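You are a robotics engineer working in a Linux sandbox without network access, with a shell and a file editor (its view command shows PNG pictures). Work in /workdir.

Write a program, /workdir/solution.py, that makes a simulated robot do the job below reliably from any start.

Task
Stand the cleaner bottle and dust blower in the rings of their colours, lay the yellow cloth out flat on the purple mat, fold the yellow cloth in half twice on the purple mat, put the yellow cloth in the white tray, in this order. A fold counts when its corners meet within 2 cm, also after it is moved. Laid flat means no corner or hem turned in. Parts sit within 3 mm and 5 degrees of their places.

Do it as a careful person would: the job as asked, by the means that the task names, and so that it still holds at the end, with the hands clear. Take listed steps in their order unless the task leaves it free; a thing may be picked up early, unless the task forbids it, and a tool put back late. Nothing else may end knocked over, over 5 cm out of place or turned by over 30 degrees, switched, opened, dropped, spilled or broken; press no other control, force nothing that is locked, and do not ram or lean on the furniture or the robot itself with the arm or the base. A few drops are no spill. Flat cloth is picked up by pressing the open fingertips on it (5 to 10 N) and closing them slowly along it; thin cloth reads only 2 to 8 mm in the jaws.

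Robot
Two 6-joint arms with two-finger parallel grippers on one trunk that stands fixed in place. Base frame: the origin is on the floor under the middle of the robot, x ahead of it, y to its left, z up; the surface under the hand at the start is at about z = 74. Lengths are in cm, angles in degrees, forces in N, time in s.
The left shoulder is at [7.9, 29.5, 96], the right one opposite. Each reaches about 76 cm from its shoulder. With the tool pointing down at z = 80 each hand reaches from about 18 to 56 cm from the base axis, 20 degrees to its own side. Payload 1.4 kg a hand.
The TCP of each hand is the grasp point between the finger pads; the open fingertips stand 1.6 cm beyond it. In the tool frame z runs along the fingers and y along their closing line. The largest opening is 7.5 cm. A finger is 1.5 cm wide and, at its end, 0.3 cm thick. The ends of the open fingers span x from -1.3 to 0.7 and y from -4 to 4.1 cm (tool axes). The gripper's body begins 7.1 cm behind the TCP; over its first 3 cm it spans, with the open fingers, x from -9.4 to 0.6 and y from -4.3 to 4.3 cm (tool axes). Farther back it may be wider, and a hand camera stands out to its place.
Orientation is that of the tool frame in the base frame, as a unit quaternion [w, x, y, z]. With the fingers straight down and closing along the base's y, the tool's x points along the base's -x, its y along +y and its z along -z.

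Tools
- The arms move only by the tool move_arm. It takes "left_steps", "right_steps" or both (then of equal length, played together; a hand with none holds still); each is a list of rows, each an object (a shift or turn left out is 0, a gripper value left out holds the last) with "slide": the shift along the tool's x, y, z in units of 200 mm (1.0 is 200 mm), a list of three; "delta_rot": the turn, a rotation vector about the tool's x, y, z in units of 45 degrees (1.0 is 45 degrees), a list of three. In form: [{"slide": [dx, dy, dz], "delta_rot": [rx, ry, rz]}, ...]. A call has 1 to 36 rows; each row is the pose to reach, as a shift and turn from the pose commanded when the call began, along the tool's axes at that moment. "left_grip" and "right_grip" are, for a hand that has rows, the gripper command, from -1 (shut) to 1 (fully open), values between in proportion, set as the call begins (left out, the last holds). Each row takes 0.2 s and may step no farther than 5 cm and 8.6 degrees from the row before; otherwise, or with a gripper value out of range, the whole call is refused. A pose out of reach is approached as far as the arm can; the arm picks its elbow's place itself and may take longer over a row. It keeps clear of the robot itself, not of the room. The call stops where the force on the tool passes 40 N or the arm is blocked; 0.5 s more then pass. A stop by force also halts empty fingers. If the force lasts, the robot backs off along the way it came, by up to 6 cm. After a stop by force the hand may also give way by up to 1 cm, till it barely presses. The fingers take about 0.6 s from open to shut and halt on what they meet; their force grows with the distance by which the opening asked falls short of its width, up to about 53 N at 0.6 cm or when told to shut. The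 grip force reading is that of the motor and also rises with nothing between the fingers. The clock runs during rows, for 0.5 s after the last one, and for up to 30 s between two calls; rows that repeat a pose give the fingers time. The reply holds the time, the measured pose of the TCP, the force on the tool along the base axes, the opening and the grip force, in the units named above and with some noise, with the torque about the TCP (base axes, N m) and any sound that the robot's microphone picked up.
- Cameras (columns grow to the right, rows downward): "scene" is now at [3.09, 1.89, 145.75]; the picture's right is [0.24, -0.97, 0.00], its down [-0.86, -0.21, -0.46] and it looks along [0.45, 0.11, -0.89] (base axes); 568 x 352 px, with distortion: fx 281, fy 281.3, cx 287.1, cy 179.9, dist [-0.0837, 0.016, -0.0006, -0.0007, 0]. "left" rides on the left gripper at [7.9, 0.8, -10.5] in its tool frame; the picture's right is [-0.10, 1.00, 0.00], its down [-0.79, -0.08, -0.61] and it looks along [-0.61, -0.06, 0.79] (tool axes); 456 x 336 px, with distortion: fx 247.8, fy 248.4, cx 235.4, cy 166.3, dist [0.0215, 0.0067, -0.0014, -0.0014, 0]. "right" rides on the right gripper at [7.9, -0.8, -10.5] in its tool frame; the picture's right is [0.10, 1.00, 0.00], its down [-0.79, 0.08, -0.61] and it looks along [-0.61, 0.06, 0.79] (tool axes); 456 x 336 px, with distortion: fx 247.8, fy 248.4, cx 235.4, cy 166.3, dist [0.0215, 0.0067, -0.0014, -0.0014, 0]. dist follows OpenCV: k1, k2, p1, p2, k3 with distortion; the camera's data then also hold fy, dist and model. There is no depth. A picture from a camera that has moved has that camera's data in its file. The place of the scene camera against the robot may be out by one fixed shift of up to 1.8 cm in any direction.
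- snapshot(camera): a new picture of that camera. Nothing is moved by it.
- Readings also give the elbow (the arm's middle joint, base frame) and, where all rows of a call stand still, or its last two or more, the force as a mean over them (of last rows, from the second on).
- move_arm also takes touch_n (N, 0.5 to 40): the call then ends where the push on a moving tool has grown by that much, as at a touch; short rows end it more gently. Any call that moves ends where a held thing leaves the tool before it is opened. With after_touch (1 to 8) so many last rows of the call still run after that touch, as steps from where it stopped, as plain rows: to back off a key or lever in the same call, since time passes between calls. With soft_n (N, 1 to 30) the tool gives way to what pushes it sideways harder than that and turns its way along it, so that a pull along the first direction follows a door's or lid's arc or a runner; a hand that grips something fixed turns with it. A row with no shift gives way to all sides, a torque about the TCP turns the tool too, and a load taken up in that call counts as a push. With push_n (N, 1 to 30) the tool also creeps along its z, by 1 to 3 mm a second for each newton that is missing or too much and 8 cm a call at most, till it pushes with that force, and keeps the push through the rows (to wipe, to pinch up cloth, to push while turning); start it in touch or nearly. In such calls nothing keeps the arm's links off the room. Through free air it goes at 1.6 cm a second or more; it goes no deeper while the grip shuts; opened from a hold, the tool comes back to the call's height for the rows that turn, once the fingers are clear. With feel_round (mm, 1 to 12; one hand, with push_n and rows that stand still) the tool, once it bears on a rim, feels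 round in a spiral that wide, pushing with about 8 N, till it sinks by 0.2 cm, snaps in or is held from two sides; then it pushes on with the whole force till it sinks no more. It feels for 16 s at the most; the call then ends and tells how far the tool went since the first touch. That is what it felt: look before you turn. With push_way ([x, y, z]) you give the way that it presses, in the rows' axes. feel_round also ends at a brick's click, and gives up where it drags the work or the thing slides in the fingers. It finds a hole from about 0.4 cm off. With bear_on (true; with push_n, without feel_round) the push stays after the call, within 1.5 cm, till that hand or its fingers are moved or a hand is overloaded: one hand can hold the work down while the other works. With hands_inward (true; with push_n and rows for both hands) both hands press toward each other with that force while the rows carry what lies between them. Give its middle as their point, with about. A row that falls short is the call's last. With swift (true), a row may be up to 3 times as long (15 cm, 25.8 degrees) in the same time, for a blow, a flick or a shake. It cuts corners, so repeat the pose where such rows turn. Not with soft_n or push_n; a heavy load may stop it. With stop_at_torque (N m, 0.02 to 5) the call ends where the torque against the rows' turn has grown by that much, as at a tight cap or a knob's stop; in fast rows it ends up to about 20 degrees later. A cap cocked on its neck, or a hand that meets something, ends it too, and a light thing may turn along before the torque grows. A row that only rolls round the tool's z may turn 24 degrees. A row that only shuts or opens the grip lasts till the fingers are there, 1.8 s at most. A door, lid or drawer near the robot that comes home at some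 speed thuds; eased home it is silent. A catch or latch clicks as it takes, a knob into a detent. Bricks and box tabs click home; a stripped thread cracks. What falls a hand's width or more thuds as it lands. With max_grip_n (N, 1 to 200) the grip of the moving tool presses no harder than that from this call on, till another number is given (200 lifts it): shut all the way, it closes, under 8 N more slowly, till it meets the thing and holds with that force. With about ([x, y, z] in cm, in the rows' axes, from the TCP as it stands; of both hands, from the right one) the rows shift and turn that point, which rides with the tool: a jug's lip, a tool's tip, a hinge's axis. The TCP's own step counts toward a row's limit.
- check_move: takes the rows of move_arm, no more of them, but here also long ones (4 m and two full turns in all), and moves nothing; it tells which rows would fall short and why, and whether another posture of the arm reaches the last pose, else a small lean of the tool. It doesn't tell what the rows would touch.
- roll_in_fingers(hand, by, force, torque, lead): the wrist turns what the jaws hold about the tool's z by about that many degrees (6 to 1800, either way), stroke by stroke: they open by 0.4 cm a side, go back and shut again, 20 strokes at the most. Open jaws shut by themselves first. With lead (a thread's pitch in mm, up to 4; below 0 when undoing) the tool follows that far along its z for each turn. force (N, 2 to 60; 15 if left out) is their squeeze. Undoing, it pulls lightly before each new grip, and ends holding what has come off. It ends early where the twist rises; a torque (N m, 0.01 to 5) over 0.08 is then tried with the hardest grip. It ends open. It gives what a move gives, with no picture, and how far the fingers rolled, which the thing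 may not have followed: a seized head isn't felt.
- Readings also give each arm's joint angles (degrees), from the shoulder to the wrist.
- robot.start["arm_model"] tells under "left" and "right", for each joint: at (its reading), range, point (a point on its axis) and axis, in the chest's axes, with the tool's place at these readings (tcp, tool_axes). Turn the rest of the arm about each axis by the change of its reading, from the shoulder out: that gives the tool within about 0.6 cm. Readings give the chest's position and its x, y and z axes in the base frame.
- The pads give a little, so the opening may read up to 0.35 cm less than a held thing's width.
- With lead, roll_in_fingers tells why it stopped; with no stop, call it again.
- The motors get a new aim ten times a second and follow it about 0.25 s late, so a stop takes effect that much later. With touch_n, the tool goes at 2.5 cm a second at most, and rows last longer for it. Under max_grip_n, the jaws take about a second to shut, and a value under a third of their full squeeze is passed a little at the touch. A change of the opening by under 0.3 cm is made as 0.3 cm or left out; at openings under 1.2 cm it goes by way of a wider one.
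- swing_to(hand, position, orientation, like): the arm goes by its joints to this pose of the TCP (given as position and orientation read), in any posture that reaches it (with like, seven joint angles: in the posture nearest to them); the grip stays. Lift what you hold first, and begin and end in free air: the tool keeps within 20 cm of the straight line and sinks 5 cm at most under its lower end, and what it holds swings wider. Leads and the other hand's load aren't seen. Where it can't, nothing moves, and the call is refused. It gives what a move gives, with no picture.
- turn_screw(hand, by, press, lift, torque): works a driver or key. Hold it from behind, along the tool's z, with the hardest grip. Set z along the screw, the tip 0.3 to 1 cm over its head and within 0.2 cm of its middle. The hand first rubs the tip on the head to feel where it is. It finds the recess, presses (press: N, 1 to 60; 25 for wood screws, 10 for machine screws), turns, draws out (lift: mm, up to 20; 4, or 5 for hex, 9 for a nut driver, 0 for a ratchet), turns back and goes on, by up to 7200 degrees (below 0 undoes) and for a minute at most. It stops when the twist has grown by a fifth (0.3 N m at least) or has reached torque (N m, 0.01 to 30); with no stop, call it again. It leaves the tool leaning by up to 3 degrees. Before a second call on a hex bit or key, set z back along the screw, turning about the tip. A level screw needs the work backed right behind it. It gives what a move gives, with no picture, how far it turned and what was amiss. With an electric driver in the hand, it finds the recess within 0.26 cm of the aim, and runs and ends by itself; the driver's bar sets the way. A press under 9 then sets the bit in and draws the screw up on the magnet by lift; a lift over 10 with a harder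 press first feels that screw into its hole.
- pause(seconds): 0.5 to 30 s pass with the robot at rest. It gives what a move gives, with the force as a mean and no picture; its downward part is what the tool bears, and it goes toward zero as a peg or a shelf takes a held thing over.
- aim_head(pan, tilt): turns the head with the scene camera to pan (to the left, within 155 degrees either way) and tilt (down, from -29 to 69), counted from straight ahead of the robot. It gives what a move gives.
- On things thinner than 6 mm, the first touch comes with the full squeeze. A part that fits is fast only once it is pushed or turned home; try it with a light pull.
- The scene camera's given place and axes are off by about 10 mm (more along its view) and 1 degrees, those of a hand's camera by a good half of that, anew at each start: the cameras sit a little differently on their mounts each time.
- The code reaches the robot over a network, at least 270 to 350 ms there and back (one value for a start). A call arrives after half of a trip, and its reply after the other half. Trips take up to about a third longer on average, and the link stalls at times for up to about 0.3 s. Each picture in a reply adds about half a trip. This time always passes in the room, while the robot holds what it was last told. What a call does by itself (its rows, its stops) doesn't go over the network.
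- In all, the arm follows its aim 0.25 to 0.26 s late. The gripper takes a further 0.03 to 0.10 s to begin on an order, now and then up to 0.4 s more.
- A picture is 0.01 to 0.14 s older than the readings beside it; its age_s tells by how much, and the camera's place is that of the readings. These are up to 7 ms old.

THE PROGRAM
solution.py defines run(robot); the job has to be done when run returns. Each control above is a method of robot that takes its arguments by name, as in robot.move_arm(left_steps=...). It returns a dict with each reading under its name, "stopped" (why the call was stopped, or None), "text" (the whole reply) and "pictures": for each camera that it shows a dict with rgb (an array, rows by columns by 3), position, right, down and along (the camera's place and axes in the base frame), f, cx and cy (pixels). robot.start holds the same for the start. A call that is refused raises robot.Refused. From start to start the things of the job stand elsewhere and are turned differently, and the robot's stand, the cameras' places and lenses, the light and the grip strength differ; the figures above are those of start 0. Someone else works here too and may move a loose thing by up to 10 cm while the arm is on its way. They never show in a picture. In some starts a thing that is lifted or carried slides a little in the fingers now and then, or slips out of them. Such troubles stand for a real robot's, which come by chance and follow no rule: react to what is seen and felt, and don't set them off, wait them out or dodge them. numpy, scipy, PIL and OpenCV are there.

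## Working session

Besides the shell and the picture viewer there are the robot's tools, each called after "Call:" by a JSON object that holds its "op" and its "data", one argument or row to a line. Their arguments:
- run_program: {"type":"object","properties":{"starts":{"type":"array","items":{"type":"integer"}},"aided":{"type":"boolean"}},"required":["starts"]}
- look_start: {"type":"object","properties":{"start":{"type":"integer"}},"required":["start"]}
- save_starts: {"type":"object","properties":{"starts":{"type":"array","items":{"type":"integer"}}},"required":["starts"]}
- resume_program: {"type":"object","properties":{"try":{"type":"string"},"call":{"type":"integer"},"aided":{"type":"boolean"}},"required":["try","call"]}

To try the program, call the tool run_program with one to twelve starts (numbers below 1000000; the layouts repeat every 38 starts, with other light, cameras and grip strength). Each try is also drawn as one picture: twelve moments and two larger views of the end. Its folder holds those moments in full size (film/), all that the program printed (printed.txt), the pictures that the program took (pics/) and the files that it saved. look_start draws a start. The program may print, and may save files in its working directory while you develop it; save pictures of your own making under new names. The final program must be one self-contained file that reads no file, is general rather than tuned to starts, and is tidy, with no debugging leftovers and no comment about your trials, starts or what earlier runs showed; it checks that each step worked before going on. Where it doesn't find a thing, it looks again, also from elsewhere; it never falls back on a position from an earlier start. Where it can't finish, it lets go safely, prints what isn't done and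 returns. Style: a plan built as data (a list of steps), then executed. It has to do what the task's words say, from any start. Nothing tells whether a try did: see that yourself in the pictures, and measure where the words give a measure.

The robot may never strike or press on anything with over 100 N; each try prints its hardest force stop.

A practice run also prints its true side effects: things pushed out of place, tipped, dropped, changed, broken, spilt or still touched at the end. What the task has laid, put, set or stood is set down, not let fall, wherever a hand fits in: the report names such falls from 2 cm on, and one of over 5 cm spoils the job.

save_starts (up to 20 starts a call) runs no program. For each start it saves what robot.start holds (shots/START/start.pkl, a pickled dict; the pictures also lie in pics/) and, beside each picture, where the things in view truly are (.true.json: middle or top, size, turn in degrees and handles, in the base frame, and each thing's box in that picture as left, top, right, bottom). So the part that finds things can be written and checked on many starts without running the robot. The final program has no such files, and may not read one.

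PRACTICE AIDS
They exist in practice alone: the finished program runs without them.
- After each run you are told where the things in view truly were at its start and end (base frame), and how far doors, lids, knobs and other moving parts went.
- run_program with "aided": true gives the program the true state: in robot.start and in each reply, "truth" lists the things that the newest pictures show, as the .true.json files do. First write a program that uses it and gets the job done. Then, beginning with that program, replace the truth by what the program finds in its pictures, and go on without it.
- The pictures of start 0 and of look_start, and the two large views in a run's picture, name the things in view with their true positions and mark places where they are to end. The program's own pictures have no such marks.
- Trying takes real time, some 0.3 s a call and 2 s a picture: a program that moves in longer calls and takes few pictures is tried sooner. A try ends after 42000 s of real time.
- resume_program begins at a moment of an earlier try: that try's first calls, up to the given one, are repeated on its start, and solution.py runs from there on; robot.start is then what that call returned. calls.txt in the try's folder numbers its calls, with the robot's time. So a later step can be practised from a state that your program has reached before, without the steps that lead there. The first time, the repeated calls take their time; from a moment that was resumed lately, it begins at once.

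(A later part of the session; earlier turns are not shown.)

View /workdir/view/a.png

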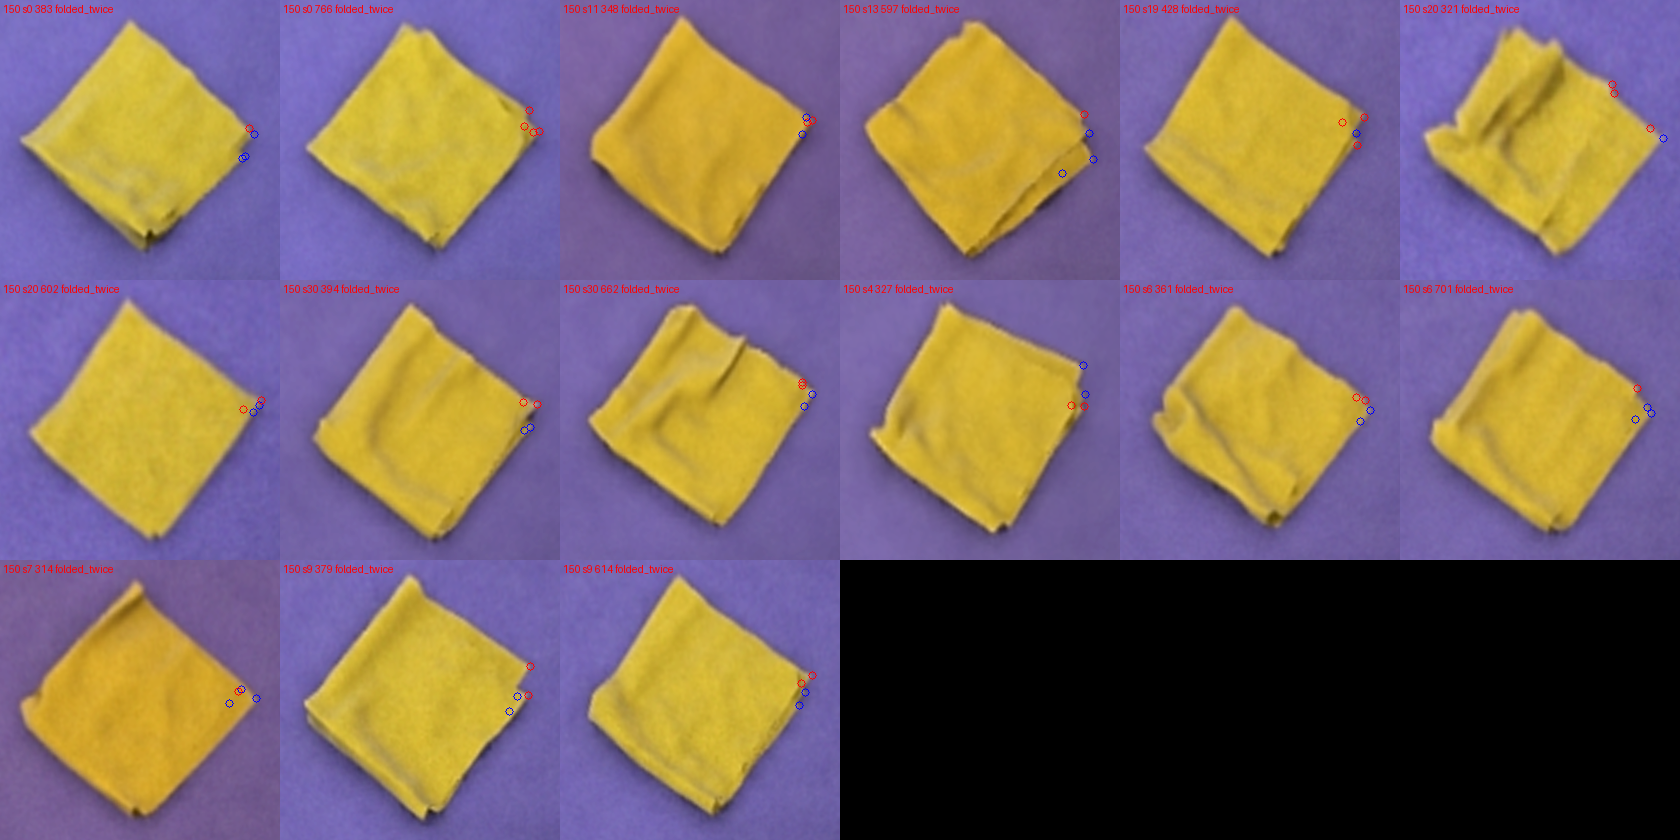

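```bash
cd /workdir && wc -l src/*.py && cat src/85_fold.py
```

```text
   244 src/10_geometry.py
   137 src/20_rig.py
   176 src/30_survey.py
   208 src/40_things.py
   172 src/50_sheet.py
   180 src/60_job.py
   309 src/70_stand.py
   484 src/80_cloth.py
   225 src/85_fold.py
    41 src/90_plan.py
  2176 total


HALF = 17.7                 # the width of a folded half
BARE = 0.85                 # how far the lower hem is to stand out, so that a pinch takes both layers
ASIDE = 12.7                # how far from its middle the hands press on the upper half to slide it
LAG = {"left": 0.6, "right": 0.05}      # how far it stays behind them, as the left arm gives more that way
FIRST_WAY = 50              # the first fold is laid askew, so that both arms get at the line of the second
SECOND_WAY = 145            # the way in which the second fold is laid
TAUT = 0.8                  # how far each hand is sent outward along a fold's line at least
ASTRIDE = 5.8               # the opening from which the lower hem is pinched up
SCOOP = 2.8                 # the opening that takes all layers between the fingers
OFF_MIDDLE = 1.2            # how far toward the hems they are taken
MEET = 2.0                  # how far apart the corners of the folded cloth may be


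class Folder(Draper):
    """Folds the flat cloth twice and draws it into the tray."""

    def lying(self, way, depth, width, leeway, what):
        """The edges of the cloth, if it lies on the mat with these measures along a way and across it."""
        quad = Quad(self.survey_bench(), self.survey.mat_yaw + way)
        inner = quad.corners + 0.7 * leeway * unit(quad.middle - quad.corners)
        if not (quad.measures(depth, width, leeway) and quad.ragged < leeway + 0.3 and self.on_mat(inner)):
            raise Setback(f"the yellow cloth does not lie {what} on the mat")
        return quad

    @staticmethod
    def stations(grip, middle, ahead, end, way, run_up, tilt):
        """Fingertips on the way that lifts a fold's line, turns it and lays it down at an end, the hems trailing."""
        (point, axes), rows = grip, []
        point = middle + max(length(point - middle) + TAUT, HALF / 2 - 0.2) * unit(point - middle)
        hung = end - run_up * way
        for place, height, turned, tilted in ((middle, 10, 0, 0), ((2 * middle + hung) / 3, 18, 0.3, 0), (hung, 21.5, 1, 0),
                                              (hung, 17.3, 1, 0.3), (end - 14 * way, 14.1, 1, 0.7), (end - 8 * way, 9.5, 1, 1),
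                                              (end - 3.5 * way, 4.5, 1, 1), (end - way, 2, 1, 1), (end, 1.5, 1, 1)):
            spin = turn(UP * turned * wrap(bearing(way) - bearing(ahead)))
            rows.append((place + spin[:2, :2] @ (point - middle), height, turn(at(left_of(way), 0) * tilt * tilted) @ spin @ axes))
        return rows

    def fold(self, ahead, end, way, run_up, tilt):
        """Lifts the cloth by the line that both hands hold; the half that lay ahead of it comes to lie underneath."""
        grips = {hand: (self.place_of(hand), self.worker.tips(hand)[1]) for hand in HANDS}
        middle = np.mean([point for point, _ in grips.values()], 0)
        ways = {hand: [self.above(*row) for row in self.stations(grip, middle, ahead, end, way, run_up, tilt)] for hand, grip in grips.items()}
        self.carry({hand: rows[:3] for hand, rows in ways.items()}, step=2, hold=2)
        self.carry({hand: rows[3:] for hand, rows in ways.items()}, step=1.6, hold=1)
        self.rig.grip(HANDS, 3)
        self.worker.sweep({hand: [shifted(rows[-1], at(way * tilt / 10, 2))] for hand, rows in ways.items()}, step=1.5)
        self.rise(HANDS)

    def hem_misses(self, quad):
        """How far each hand is to slide the upper half toward the fold."""
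        middle = quad.corners[[0, 3]].mean(0)
        self.hover({"right": middle}, {"right": facing(bearing(quad.ahead), 25)}, 5)
        bare = bare_hem(self.survey.look("right"), self.worker.table + 0.2, middle, quad.ahead, (-ASIDE, ASIDE))
        if bare is None:
            bare = np.minimum(2 * (HALF - 0.2 - quad.sides[[0, 2]]), -0.1)
        return dict(zip(("right", "left"), BARE - bare))

    def look_at_corner(self, hand, quad, k, floor=0.0):
        """Places near a corner from which the top layer runs on, as a hand sees them from close by."""
        inward = unit(quad.hems(k).sum(0))
        tips = self.above(quad.corners[k] + 3.5 * inward, 8, facing(bearing(inward), 12))
        self.worker.travel(hand, self.worker.reaching(hand, tips), opening=JAWS)
        return upper_layer(self.survey.look(hand), self.worker.table + floor + 0.2, quad.corners[k], quad.hems(k))

    def side_miss(self, quad):
        """How far the upper half is to go to the left, by how much of the lower one shows at either end."""
        right, left = self.look_at_corner("right", quad, 0)[:, ::-1], self.look_at_corner("left", quad, 3)
        return np.subtract(*(places[places[:, 1] < 4, 0].min(initial=3) for places in (left, right)))

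    def slide_upper(self, quad, depths, shifts):
        """Presses both hands on the upper half, each at some distance from the fold, and slides it."""
        points = {hand: quad.corners[1:3].mean(0) - depths[hand] * quad.ahead + sign * ASIDE * quad.left for hand, sign in SIGN.items()}
        ends = {hand: self.above(points[hand] + shifts[hand] + 2.5 * quad.ahead, 0, facing(bearing(-quad.left), 8)) for hand in HANDS}
        axes = {hand: self.worker.reaching(hand, end)[1] for hand, end in ends.items()}
        self.hover(points, axes, 3.5, opening=0)
        self.press(points, axes, 4, 0.3)
        self.slide({hand: shift for hand, shift in shifts.items() if length(shift) > 0.15})
        self.rise(HANDS, 5)

    def match_hems(self):
        """Slides the upper half of the first fold till the lower hem stands out evenly and by very little, and the ends are flush."""
        for attempt in range(8):
            quad = self.lying(FIRST_WAY, HALF + 0.5, SIDE + 0.5, 3.5, "folded")
            misses, slack = self.hem_misses(quad), 1 + attempt / 6
            if abs(misses["left"] + misses["right"]) > 0.45 * slack or abs(misses["left"] - misses["right"]) > 0.55 * slack:
                depths = {hand: 4 if miss > -0.2 else 13 for hand, miss in misses.items()}
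                drift, twist = 0.25 * np.clip(min(misses.values()), 0, 2), (misses["left"] - misses["right"]) / (2 * ASIDE)
                self.slide_upper(quad, depths, {hand: (miss + np.clip(2 * miss, -0.25, LAG[hand])) * quad.ahead +
                                                (drift + twist * depths[hand]) * quad.left for hand, miss in misses.items()})
                continue
            miss = self.side_miss(quad)
            if abs(miss) < 0.4 * slack:
                return
            self.slide_upper(quad, dict.fromkeys(HANDS, 13), dict.fromkeys(HANDS, (miss + 0.3 * np.sign(miss)) * quad.left))
        raise Setback("the hems of the yellow cloth do not meet")

    def middle_of(self, hand, place, inward, axes):
        """The middle of a long edge, as seen by the hand that is to pinch it."""
        tips = shifted(self.above(place + 6 * inward * (axes[:2, 0] @ inward > 0), 0, axes), -12.5 * axes[:, 2])
        self.worker.travel(hand, self.worker.reaching(hand, tips), opening=0, hold=1, max_grip_n=200)
        sheet, along = self.sheet(hand), left_of(inward)
        ends = [side * sheet.edge_offset(place + 6.5 * inward - side * HALF * along, side * along, 3, 4.5) for side in (1, -1)]
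        return place + np.nan_to_num([np.mean(ends), sheet.edge_offset(place, inward, 2.5, 4.5)]) @ [along, inward]

    def fold_once(self):
        """Lifts the cloth by its middle line, lays it down folded and matches its hems."""
        quad = self.lying(0, SIDE, SIDE, 1.6, "flat")
        places = {"left": quad.corners[2:].mean(0), "right": quad.corners[:2].mean(0)}
        axes = {hand: facing(bearing(-sign * quad.left), 8) for hand, sign in SIGN.items()}
        points = {hand: self.middle_of(hand, places[hand], -sign * quad.left, axes[hand]) - INSET * sign * quad.left for hand, sign in SIGN.items()}
        self.pinch_line(points, axes)
        way = heading(self.survey.mat_yaw + FIRST_WAY)
        middle = self.spot(max(41.5, self.near + 20), min(self.robot_line + 4, self.tray_side - 21.5))
        self.fold(quad.ahead, middle + (HALF / 2 - 1.2) * way, way, 22, 0)
        self.match_hems()

    def press_heels(self, hand, point, axes, opening, force=FIRM):
        """Presses the lowest corners of the open, leaning fingertips on a point; gives where they have come to rest."""
        heel = 0.7 * np.sign(-axes[2, 0]) * axes[:, 0]
        self.worker.sweep({hand: [self.above(point - heel[:2], 3.5, axes)]}, opening=opening, hold=1)
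        self.press({hand: point - heel[:2]}, {hand: axes}, force, 0.3)
        return self.fingertips(hand) + heel

    def press_spine(self, place, inward):
        """Presses the left hand on the middle of the first fold."""
        hand, yaw = "left", bearing(inward)
        axes = max(facing(yaw + 180, -20), facing(yaw, 20), key=lambda axes: min(self.arms[hand].slack(self.touching(place, axes, 4)), 4))
        return self.press_heels(hand, self.middle_of(hand, place, inward, axes) + 0.6 * inward, axes, GATHER)[:2], axes

    def press_hems(self, aim, inward, axes):
        """Presses the right hand on the lower hem and closes the fingers a little, till that is seen to rise between them."""
        hand, along = "right", left_of(inward)
        for _ in range(7):
            heel = self.press_heels(hand, aim, axes, ASTRIDE)
            self.gather([hand], (GATHER,))
            sheet = self.sheet(hand, heel[2] - 0.15 - self.worker.table)
            edge = np.mean([sheet.edge_offset(heel[:2] + aside * along, inward, 3) for aside in (-4.5, 4.5)])
            if np.isnan(edge):
                break
            if edge < 0.5 and sheet.edge_offset(heel[:2] + 3 * inward, inward, 5, 1.5, 0) + 3 > edge + 0.5:
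                return
            self.bear_down([hand], FIRM, hold=1, opening=ASTRIDE)
            self.rise([hand], 2.5)
            aim = aim + 0.6 * (edge + 0.1) * inward
            if abs(edge + 0.1) < 0.3:
                self.press_heels(hand, aim + 2 * inward, axes, ASTRIDE, 4)
                self.slide({hand: 0.6 * inward})
                self.rise([hand], 2.5)
        raise Setback("the fingers do not get the lower hem")

    def pinch_ridge(self, heels, axes):
        """Shuts both pressed hands on the ridge between them; one that this leaves empty pinches once more, farther in."""
        self.gather(HANDS, CLOSING)
        for hand, farther in zip(HANDS, (1, 0.6)):
            if self.arms[hand].gap < EMPTY:
                self.rise([hand], 2.5)
                self.press_heels(hand, heels[hand] + farther * unit(heels[other(hand)] - heels[hand]), axes[hand], GATHER)
                self.gather([hand], CLOSING)
        self.held.update(HANDS)
        self.carry({hand: [shifted(self.worker.tips(hand), at(0.4 * unit(heels[hand] - heels[other(hand)]), 2))] for hand in HANDS}, step=0.6)

    def fold_twice(self):
        """Raises a ridge across the middle of the strip, takes it at both ends and lays the strip down by that line."""
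        quad = self.lying(FIRST_WAY, HALF, SIDE, 2.2, "folded")
        heels, axes = {}, {"right": facing(bearing(quad.ahead), 34)}
        heels["left"], axes["left"] = self.press_spine(quad.corners[1:3].mean(0), -quad.ahead)
        place = quad.corners[[0, 3]].mean(0)
        seen = self.middle_of("right", place, quad.ahead, axes["right"])
        heels["right"] = seen + 0.6 * quad.ahead - (seen - place) @ quad.left / 2 * quad.left
        self.press_hems(heels["right"], quad.ahead, axes["right"])
        self.pinch_ridge(heels, axes)
        end = self.spot(max(39, self.near + 9), min(self.robot_line + 8, self.tray_side - 21))
        self.fold(quad.left, end, heading(self.survey.mat_yaw + SECOND_WAY), 28, 30)
        self.check_corners("right", self.lying(SECOND_WAY, HALF, HALF, 2.2, "folded twice"), 0, HALF + 0.9)

    def check_corners(self, hand, quad, floor, longest):
        """Makes sure that all four corners meet: the top one is looked at, a hidden one that falls short leaves the outline too long."""
        if length(self.look_at_corner(hand, quad, 3, floor)).min(initial=np.inf) > MEET or quad.sides.max() > longest:
            raise Setback("the corners of the yellow cloth do not meet")

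    def lying_in_tray(self):
        """The edges of the cloth, if it lies folded in the tray's large compartment."""
        middle, yaw = self.worker.in_tray(CLOTH_SPOT), self.worker.tray[1]
        quad = Quad(Sheet(self.worker.overview(), self.survey, TRAY_FLOOR + 0.4), yaw + 90)
        if np.abs((quad.tips - middle[:2]) @ turn([0, 0, yaw])[:2, :2]).max() > COMPARTMENT / 2 + 1 or not quad.measures(HALF, HALF, 2.8):
            raise Setback("the yellow cloth does not lie folded in the tray")
        return quad

    @staticmethod
    def leading(way, tilt):
        """Tool axes for a hand that leads along a way with one finger above the other."""
        return turn(at(heading(way + 90), 0) * tilt) @ facing(way - 90)

    def scoop(self):
        """Slips the lower finger under the last fold and shuts the jaws on all layers; gives the way out and how far in they hold."""
        for force, back in ((3, 0.8), (5, 0.5), (7, 0.2)):
            quad = self.lying(SECOND_WAY, HALF, HALF, 2.2, "folded twice")
            edge, way, axes = quad.corners[1:3].mean(0) + OFF_MIDDLE * quad.left, quad.ahead, self.leading(bearing(quad.ahead), 57)
            lower = axes[:, 1] * (SCOOP / 2 + 0.3)
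            start = edge + 1.3 * way - lower[:2]
            self.hover({"left": start + way}, {"left": axes}, 5, SCOOP)
            self.press({"left": start}, {"left": axes}, force, -lower[2])
            self.slide({"left": -3.3 * way}, force, step=0.2)
            self.slide({"left": back * way}, 3, step=0.3)
            self.rig.grip(["left"], 0)
            if self.arms["left"].gap >= EMPTY:
                self.held.add("left")
                return way, (edge - self.fingertips("left")[:2]) @ way
            self.rise(["left"])
        raise Setback("the fingers do not get under the yellow cloth")

    def draw_into_tray(self):
        """Draws the cloth by its last fold over the tray's rim, so that its layers stay together."""
        worker, (out, depth) = self.worker, self.scoop()
        first, last, end = bearing(out), worker.tray[1] + 90, HALF / 2 + 0.8 - depth
        way = [self.above(self.place_of("left") + 5 * unit(out + heading(last)), 3, self.leading(first + wrap(last - first) / 4, 52))]
        way += [(worker.in_tray((CLOTH_SPOT[0] - OFF_MIDDLE, aside), height), self.leading(last + askew, tilt))
                for aside, height, askew, tilt in ((-19, 5, 15, 48), (-12, 5.5, 5, 46), (end - 8, 4.5, 0, 44), (end, 2.4, 0, 36))]
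        self.carry({"left": way}, step=1.2, hold=1)
        self.rig.grip(["left"], 2)
        worker.sweep({"left": [shifted(way[-1], at(2.8 * heading(last), 3.4))]}, step=0.8)
        self.rise(["left"])
        self.check_corners("left", self.lying_in_tray(), TRAY_FLOOR, HALF + 1.4)
```

```bash
cd /workdir && cat src/90_plan.py && cat dev/b.sh && cat dev/e103.py && cat dev/e102.py
```

```text
# ---------------------------------------------------------------- the plan

# What is to be done and how, how the hands are emptied if that fails, and how many steps to go back then.
Step = collections.namedtuple("Step", "words act let_go back")
SETBACKS = 9


def build_plan(worker):
    stander, spreader, folder = Stander(worker), Spreader(worker), Folder(worker)
    return [Step("survey the bench", worker.calibrate, worker.park, 0),
            Step("stand the cleaner bottle in the blue ring", lambda: stander.stand(BOTTLE), stander.put_down, 0),
            Step("stand the dust blower in the red ring", lambda: stander.stand(BLOWER), stander.put_down, 0),
            Step("lay the yellow cloth flat on the mat", spreader.spread, spreader.put_down, 0),
            Step("fold the yellow cloth in half", folder.fold_once, folder.put_down, 1),
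            Step("fold the yellow cloth in half again", folder.fold_twice, folder.put_down, 2),
            Step("put the yellow cloth in the tray", folder.draw_into_tray, folder.put_down, 3)]


def execute(plan, robot):
    done, setbacks = 0, 0
    while done < len(plan):
        step = plan[done]
        try:
            step.act()
            done += 1
        except (Setback, Trouble, robot.Refused) as failure:
            step.let_go()
            setbacks += 1
            if isinstance(failure, Trouble) or setbacks > SETBACKS:
                print(f"Stopped: {failure}. Not done: {'; '.join(step.words for step in plan[done:])}.")
                return
            done -= step.back
            print(f"Once more, since {failure}: {plan[done].words}.")


def run(robot):
    worker = Worker(robot)
    execute(build_plan(worker), robot)
    worker.park()
#!/bin/bash
cd /workdir; cat src/*.py dev/hooks.py dev/x.py dev/y.py ${2:+dev/$2.py} dev/$1.py > solution.py; python -m py_compile solution.py && echo built
def _saved(name):
    def f(s, r, *a): save_state(s.worker, '%s%d' % (name, len(LOG)))
    return f
after(Folder, 'fold_once', _saved('strip')); after(Folder, 'fold_twice', _saved('packet'))
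after(Spreader, 'lay_roughly', lambda s, r: TAG.__setitem__(0, 'rough'))
after(Spreader, 'trail', lambda s, r: TAG.__setitem__(0, 'trail'))
after(Spreader, 'lay', lambda s, r, *a: TAG.__setitem__(0, 'zed'))
after(Spreader, 'stretch', lambda s, r, *a: TAG.__setitem__(0, 'stretched'))
after(Spreader, 'smooth', lambda s, r, *a: TAG.__setitem__(0, 'smoothed'))
_spread = Spreader.spread
def spread(s):
    try: _spread(s)
    except Trouble: s.is_flat(s.survey_bench()); raise
Spreader.spread = spread
run = guarded(whole)

CAP = [1500, 1150]
def _cap(s, *a):
    if isinstance(s, Spreader) and now() > CAP[0]: raise Trouble('time cap')
before(Spreader, 'lay_by_hem', _cap); before(Spreader, 'open_out', _cap); before(Spreader, 'trail', _cap)
def _again(s):
    dbg('== ATTEMPT t=%.0f' % now()); TRIES.append(1)
    if now() > CAP[1]: raise Trouble('time cap')
TRIES = []
before(Spreader, 'spread', _again)
_check = Folder.check_corners
def check_corners(s, hand, quad, floor, longest):
    try: _check(s, hand, quad, floor, longest); ok = True
    except Setback: ok = False
    dbg('== %s %s seen %.2f longest %.1f t=%.0f' % ('TRAY' if floor else 'FOLD', 'ok' if ok else 'BAD', SEEN[0], quad.sides.max(), now()))
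    if (not floor and (SEEN[0] > 3.2 or quad.sides.max() > 19.5)) or (floor and now() < CAP[1]): raise Setback('again')
Folder.check_corners = check_corners
_carry2 = Folder.carry
def carry(s, ways, **k):
    f = sys._getframe(1)
    if f.f_code.co_name == 'draw_into_tray':
        way = list(ways['left']); high = (start_number() + len(TRIES)) % 2; dbg('>> draw', 'HIGH' if high else 'LOW')
        if high: way[2:4] = [shifted(way[2], 1.5 * UP), shifted(between(way[2], way[3], .65), 5.5 * UP), shifted(way[3], 5 * UP)]
        PEEKS.clear(); _carry2(s, {'left': way}, **k); PEEKS.append(1); return
    PEEKS.clear()
    try: _carry2(s, ways, **k)
    finally: PEEKS.append(1)
    dbg('   apart told %.2f is %.2f' % (length(s.place_of('left') - s.place_of('right')), length((s.fingertips('left') - s.fingertips('right'))[:2])), hands_text(s))
    if f.f_code.co_name == 'fold':
        peek('carried'); packet('carried', bearing(f.f_locals['way'])) if f.f_locals['tilt'] else layers('carried')
Folder.carry = carry
def stations(grip, middle, ahead, end, way, tilt):
    (point, axes), rows = grip, []
    point = point + TAUT * unit(point - middle)
    hung = end - PATH[0][0] * way
    for place, height, turned, tilted in [(middle, 10, 0, 0), ((2 * middle + hung) / 3, 18, 0.3, 0), (hung, 20, 1, 0)] + [(end - b * way, h, 1, t) for b, h, t in PATH]:
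        spin = turn(UP * turned * wrap(bearing(way) - bearing(ahead)))
        rows.append((place + spin[:2, :2] @ (point - middle), height, turn(at(left_of(way), 0) * tilt * tilted) @ spin @ axes))
    return rows
PATH = [(28, 16, .3), (13.5, 12.8, .8), (7.5, 8.5, 1), (3.5, 4.5, 1), (1, 2, 1), (0, 1.5, 1)]
Folder.stations = staticmethod(stations)
def show(s, tag, *cams):
    for c in cams: peek(tag, c)
    layers(tag); dbg('     ', hands_text(s))
BARE = .9
def gather(self, hands, openings, force=FIRM):
    places = {hand: self.fingertips(hand)[:2] for hand in hands}
    for opening in openings:
        self.bear_down(hands, force, {hand: 1.5 * (place - self.fingertips(hand)[:2]) for hand, place in places.items()}, hold=1 if opening else 5, opening=opening)
def guide(self, goals):
    for share in (1, .8, .8):
        misses = {hand: goal - self.fingertips(hand) for hand, goal in goals.items()}
        if max(map(length, misses.values())) > .3:
            self.worker.sweep({hand: [shifted(self.worker.tips(hand), share * miss)] for hand, miss in misses.items()}, step=0.6)
def twice(s):
    w = s.worker
    quad = s.lying(FIRST_WAY, HALF, SIDE, 2.2, "folded"); a = quad.ahead
    spine = s.press_spine(quad.corners[1:3].mean(0), -a)
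    place, axes, along = quad.corners[[0, 3]].mean(0), facing(bearing(a), 34), left_of(a)
    aim = s.middle_of('right', place, a, axes) + 0.35 * a
    aim -= (aim - place) @ along / 2 * along
    s.press_heels('right', aim, axes, 5.6)
    show(s, 'heels', 'right')
    gather(s, ['right'], (4.7,))
    gather(s, HANDS, CLOSING[:2])
    show(s, 'tent', 'right', 'left')
    gather(s, HANDS, CLOSING[2:])
    show(s, 'shut', 'right', 'left', 'scene')
    P = {h: s.fingertips(h) for h in HANDS}
    guide(s, {h: P[h] + at(.3 * g * a, 1) for h, g in SIGN.items()})
    show(s, 'up', 'right')
    s.rig.grip(['right'], 1.8)
    guide(s, {'right': P['right'] + at(1.3 * a, .7)})
    show(s, 'slid', 'right')
    s.rig.grip(['right'], 0)
    s.held.update(HANDS)
    show(s, 'held', 'right', 'scene')
    end = s.spot(38.5, min(s.robot_line + 8, s.tray_side - 20))
    s.fold(quad.left, end, heading(s.survey.mat_yaw + SECOND_WAY), 30)
    s.lying(SECOND_WAY, HALF, HALF, 2.2, "folded twice")
def scoop(self, quad):
    edge, way, axes = quad.corners[1:3].mean(0) + 1.2 * quad.left, quad.ahead, self.leading(bearing(quad.ahead), 57)
    lower = axes[:, 1] * (SCOOP / 2 + 0.3)
    start = edge + 1.3 * way - lower[:2]
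    self.hover({"left": start + way}, {"left": axes}, 5, SCOOP)
    self.press({"left": start}, {"left": axes}, 3, -lower[2])
    self.slide({"left": -3.3 * way}, 3, step=0.2)
    peek('scoop', 'left'); dbg(hands_text(self))
    self.slide({"left": .8 * way}, 3, step=0.3)
    peek('scoop', 'left'); dbg(hands_text(self))
    self.rig.grip(["left"], 0)
    peek('scoop', 'left'); dbg(hands_text(self))
    self.held.add("left")
    return (edge - self.fingertips("left")[:2]) @ way
Folder.scoop = scoop
def go(robot):
    w = resumed(robot, '144_start%d/stood' % start_number()); d = Folder(w)
    IDX.update(eval(next(l for l in open('/workdir/runs/144_start%d/dbg.txt' % start_number()) if 'corners {' in l).split('corners')[1]))
    d.match_hems(); dbg('matched')
    twice(d); save_state(w, 'packet')
    d.draw_into_tray()
run = guarded(go)
```

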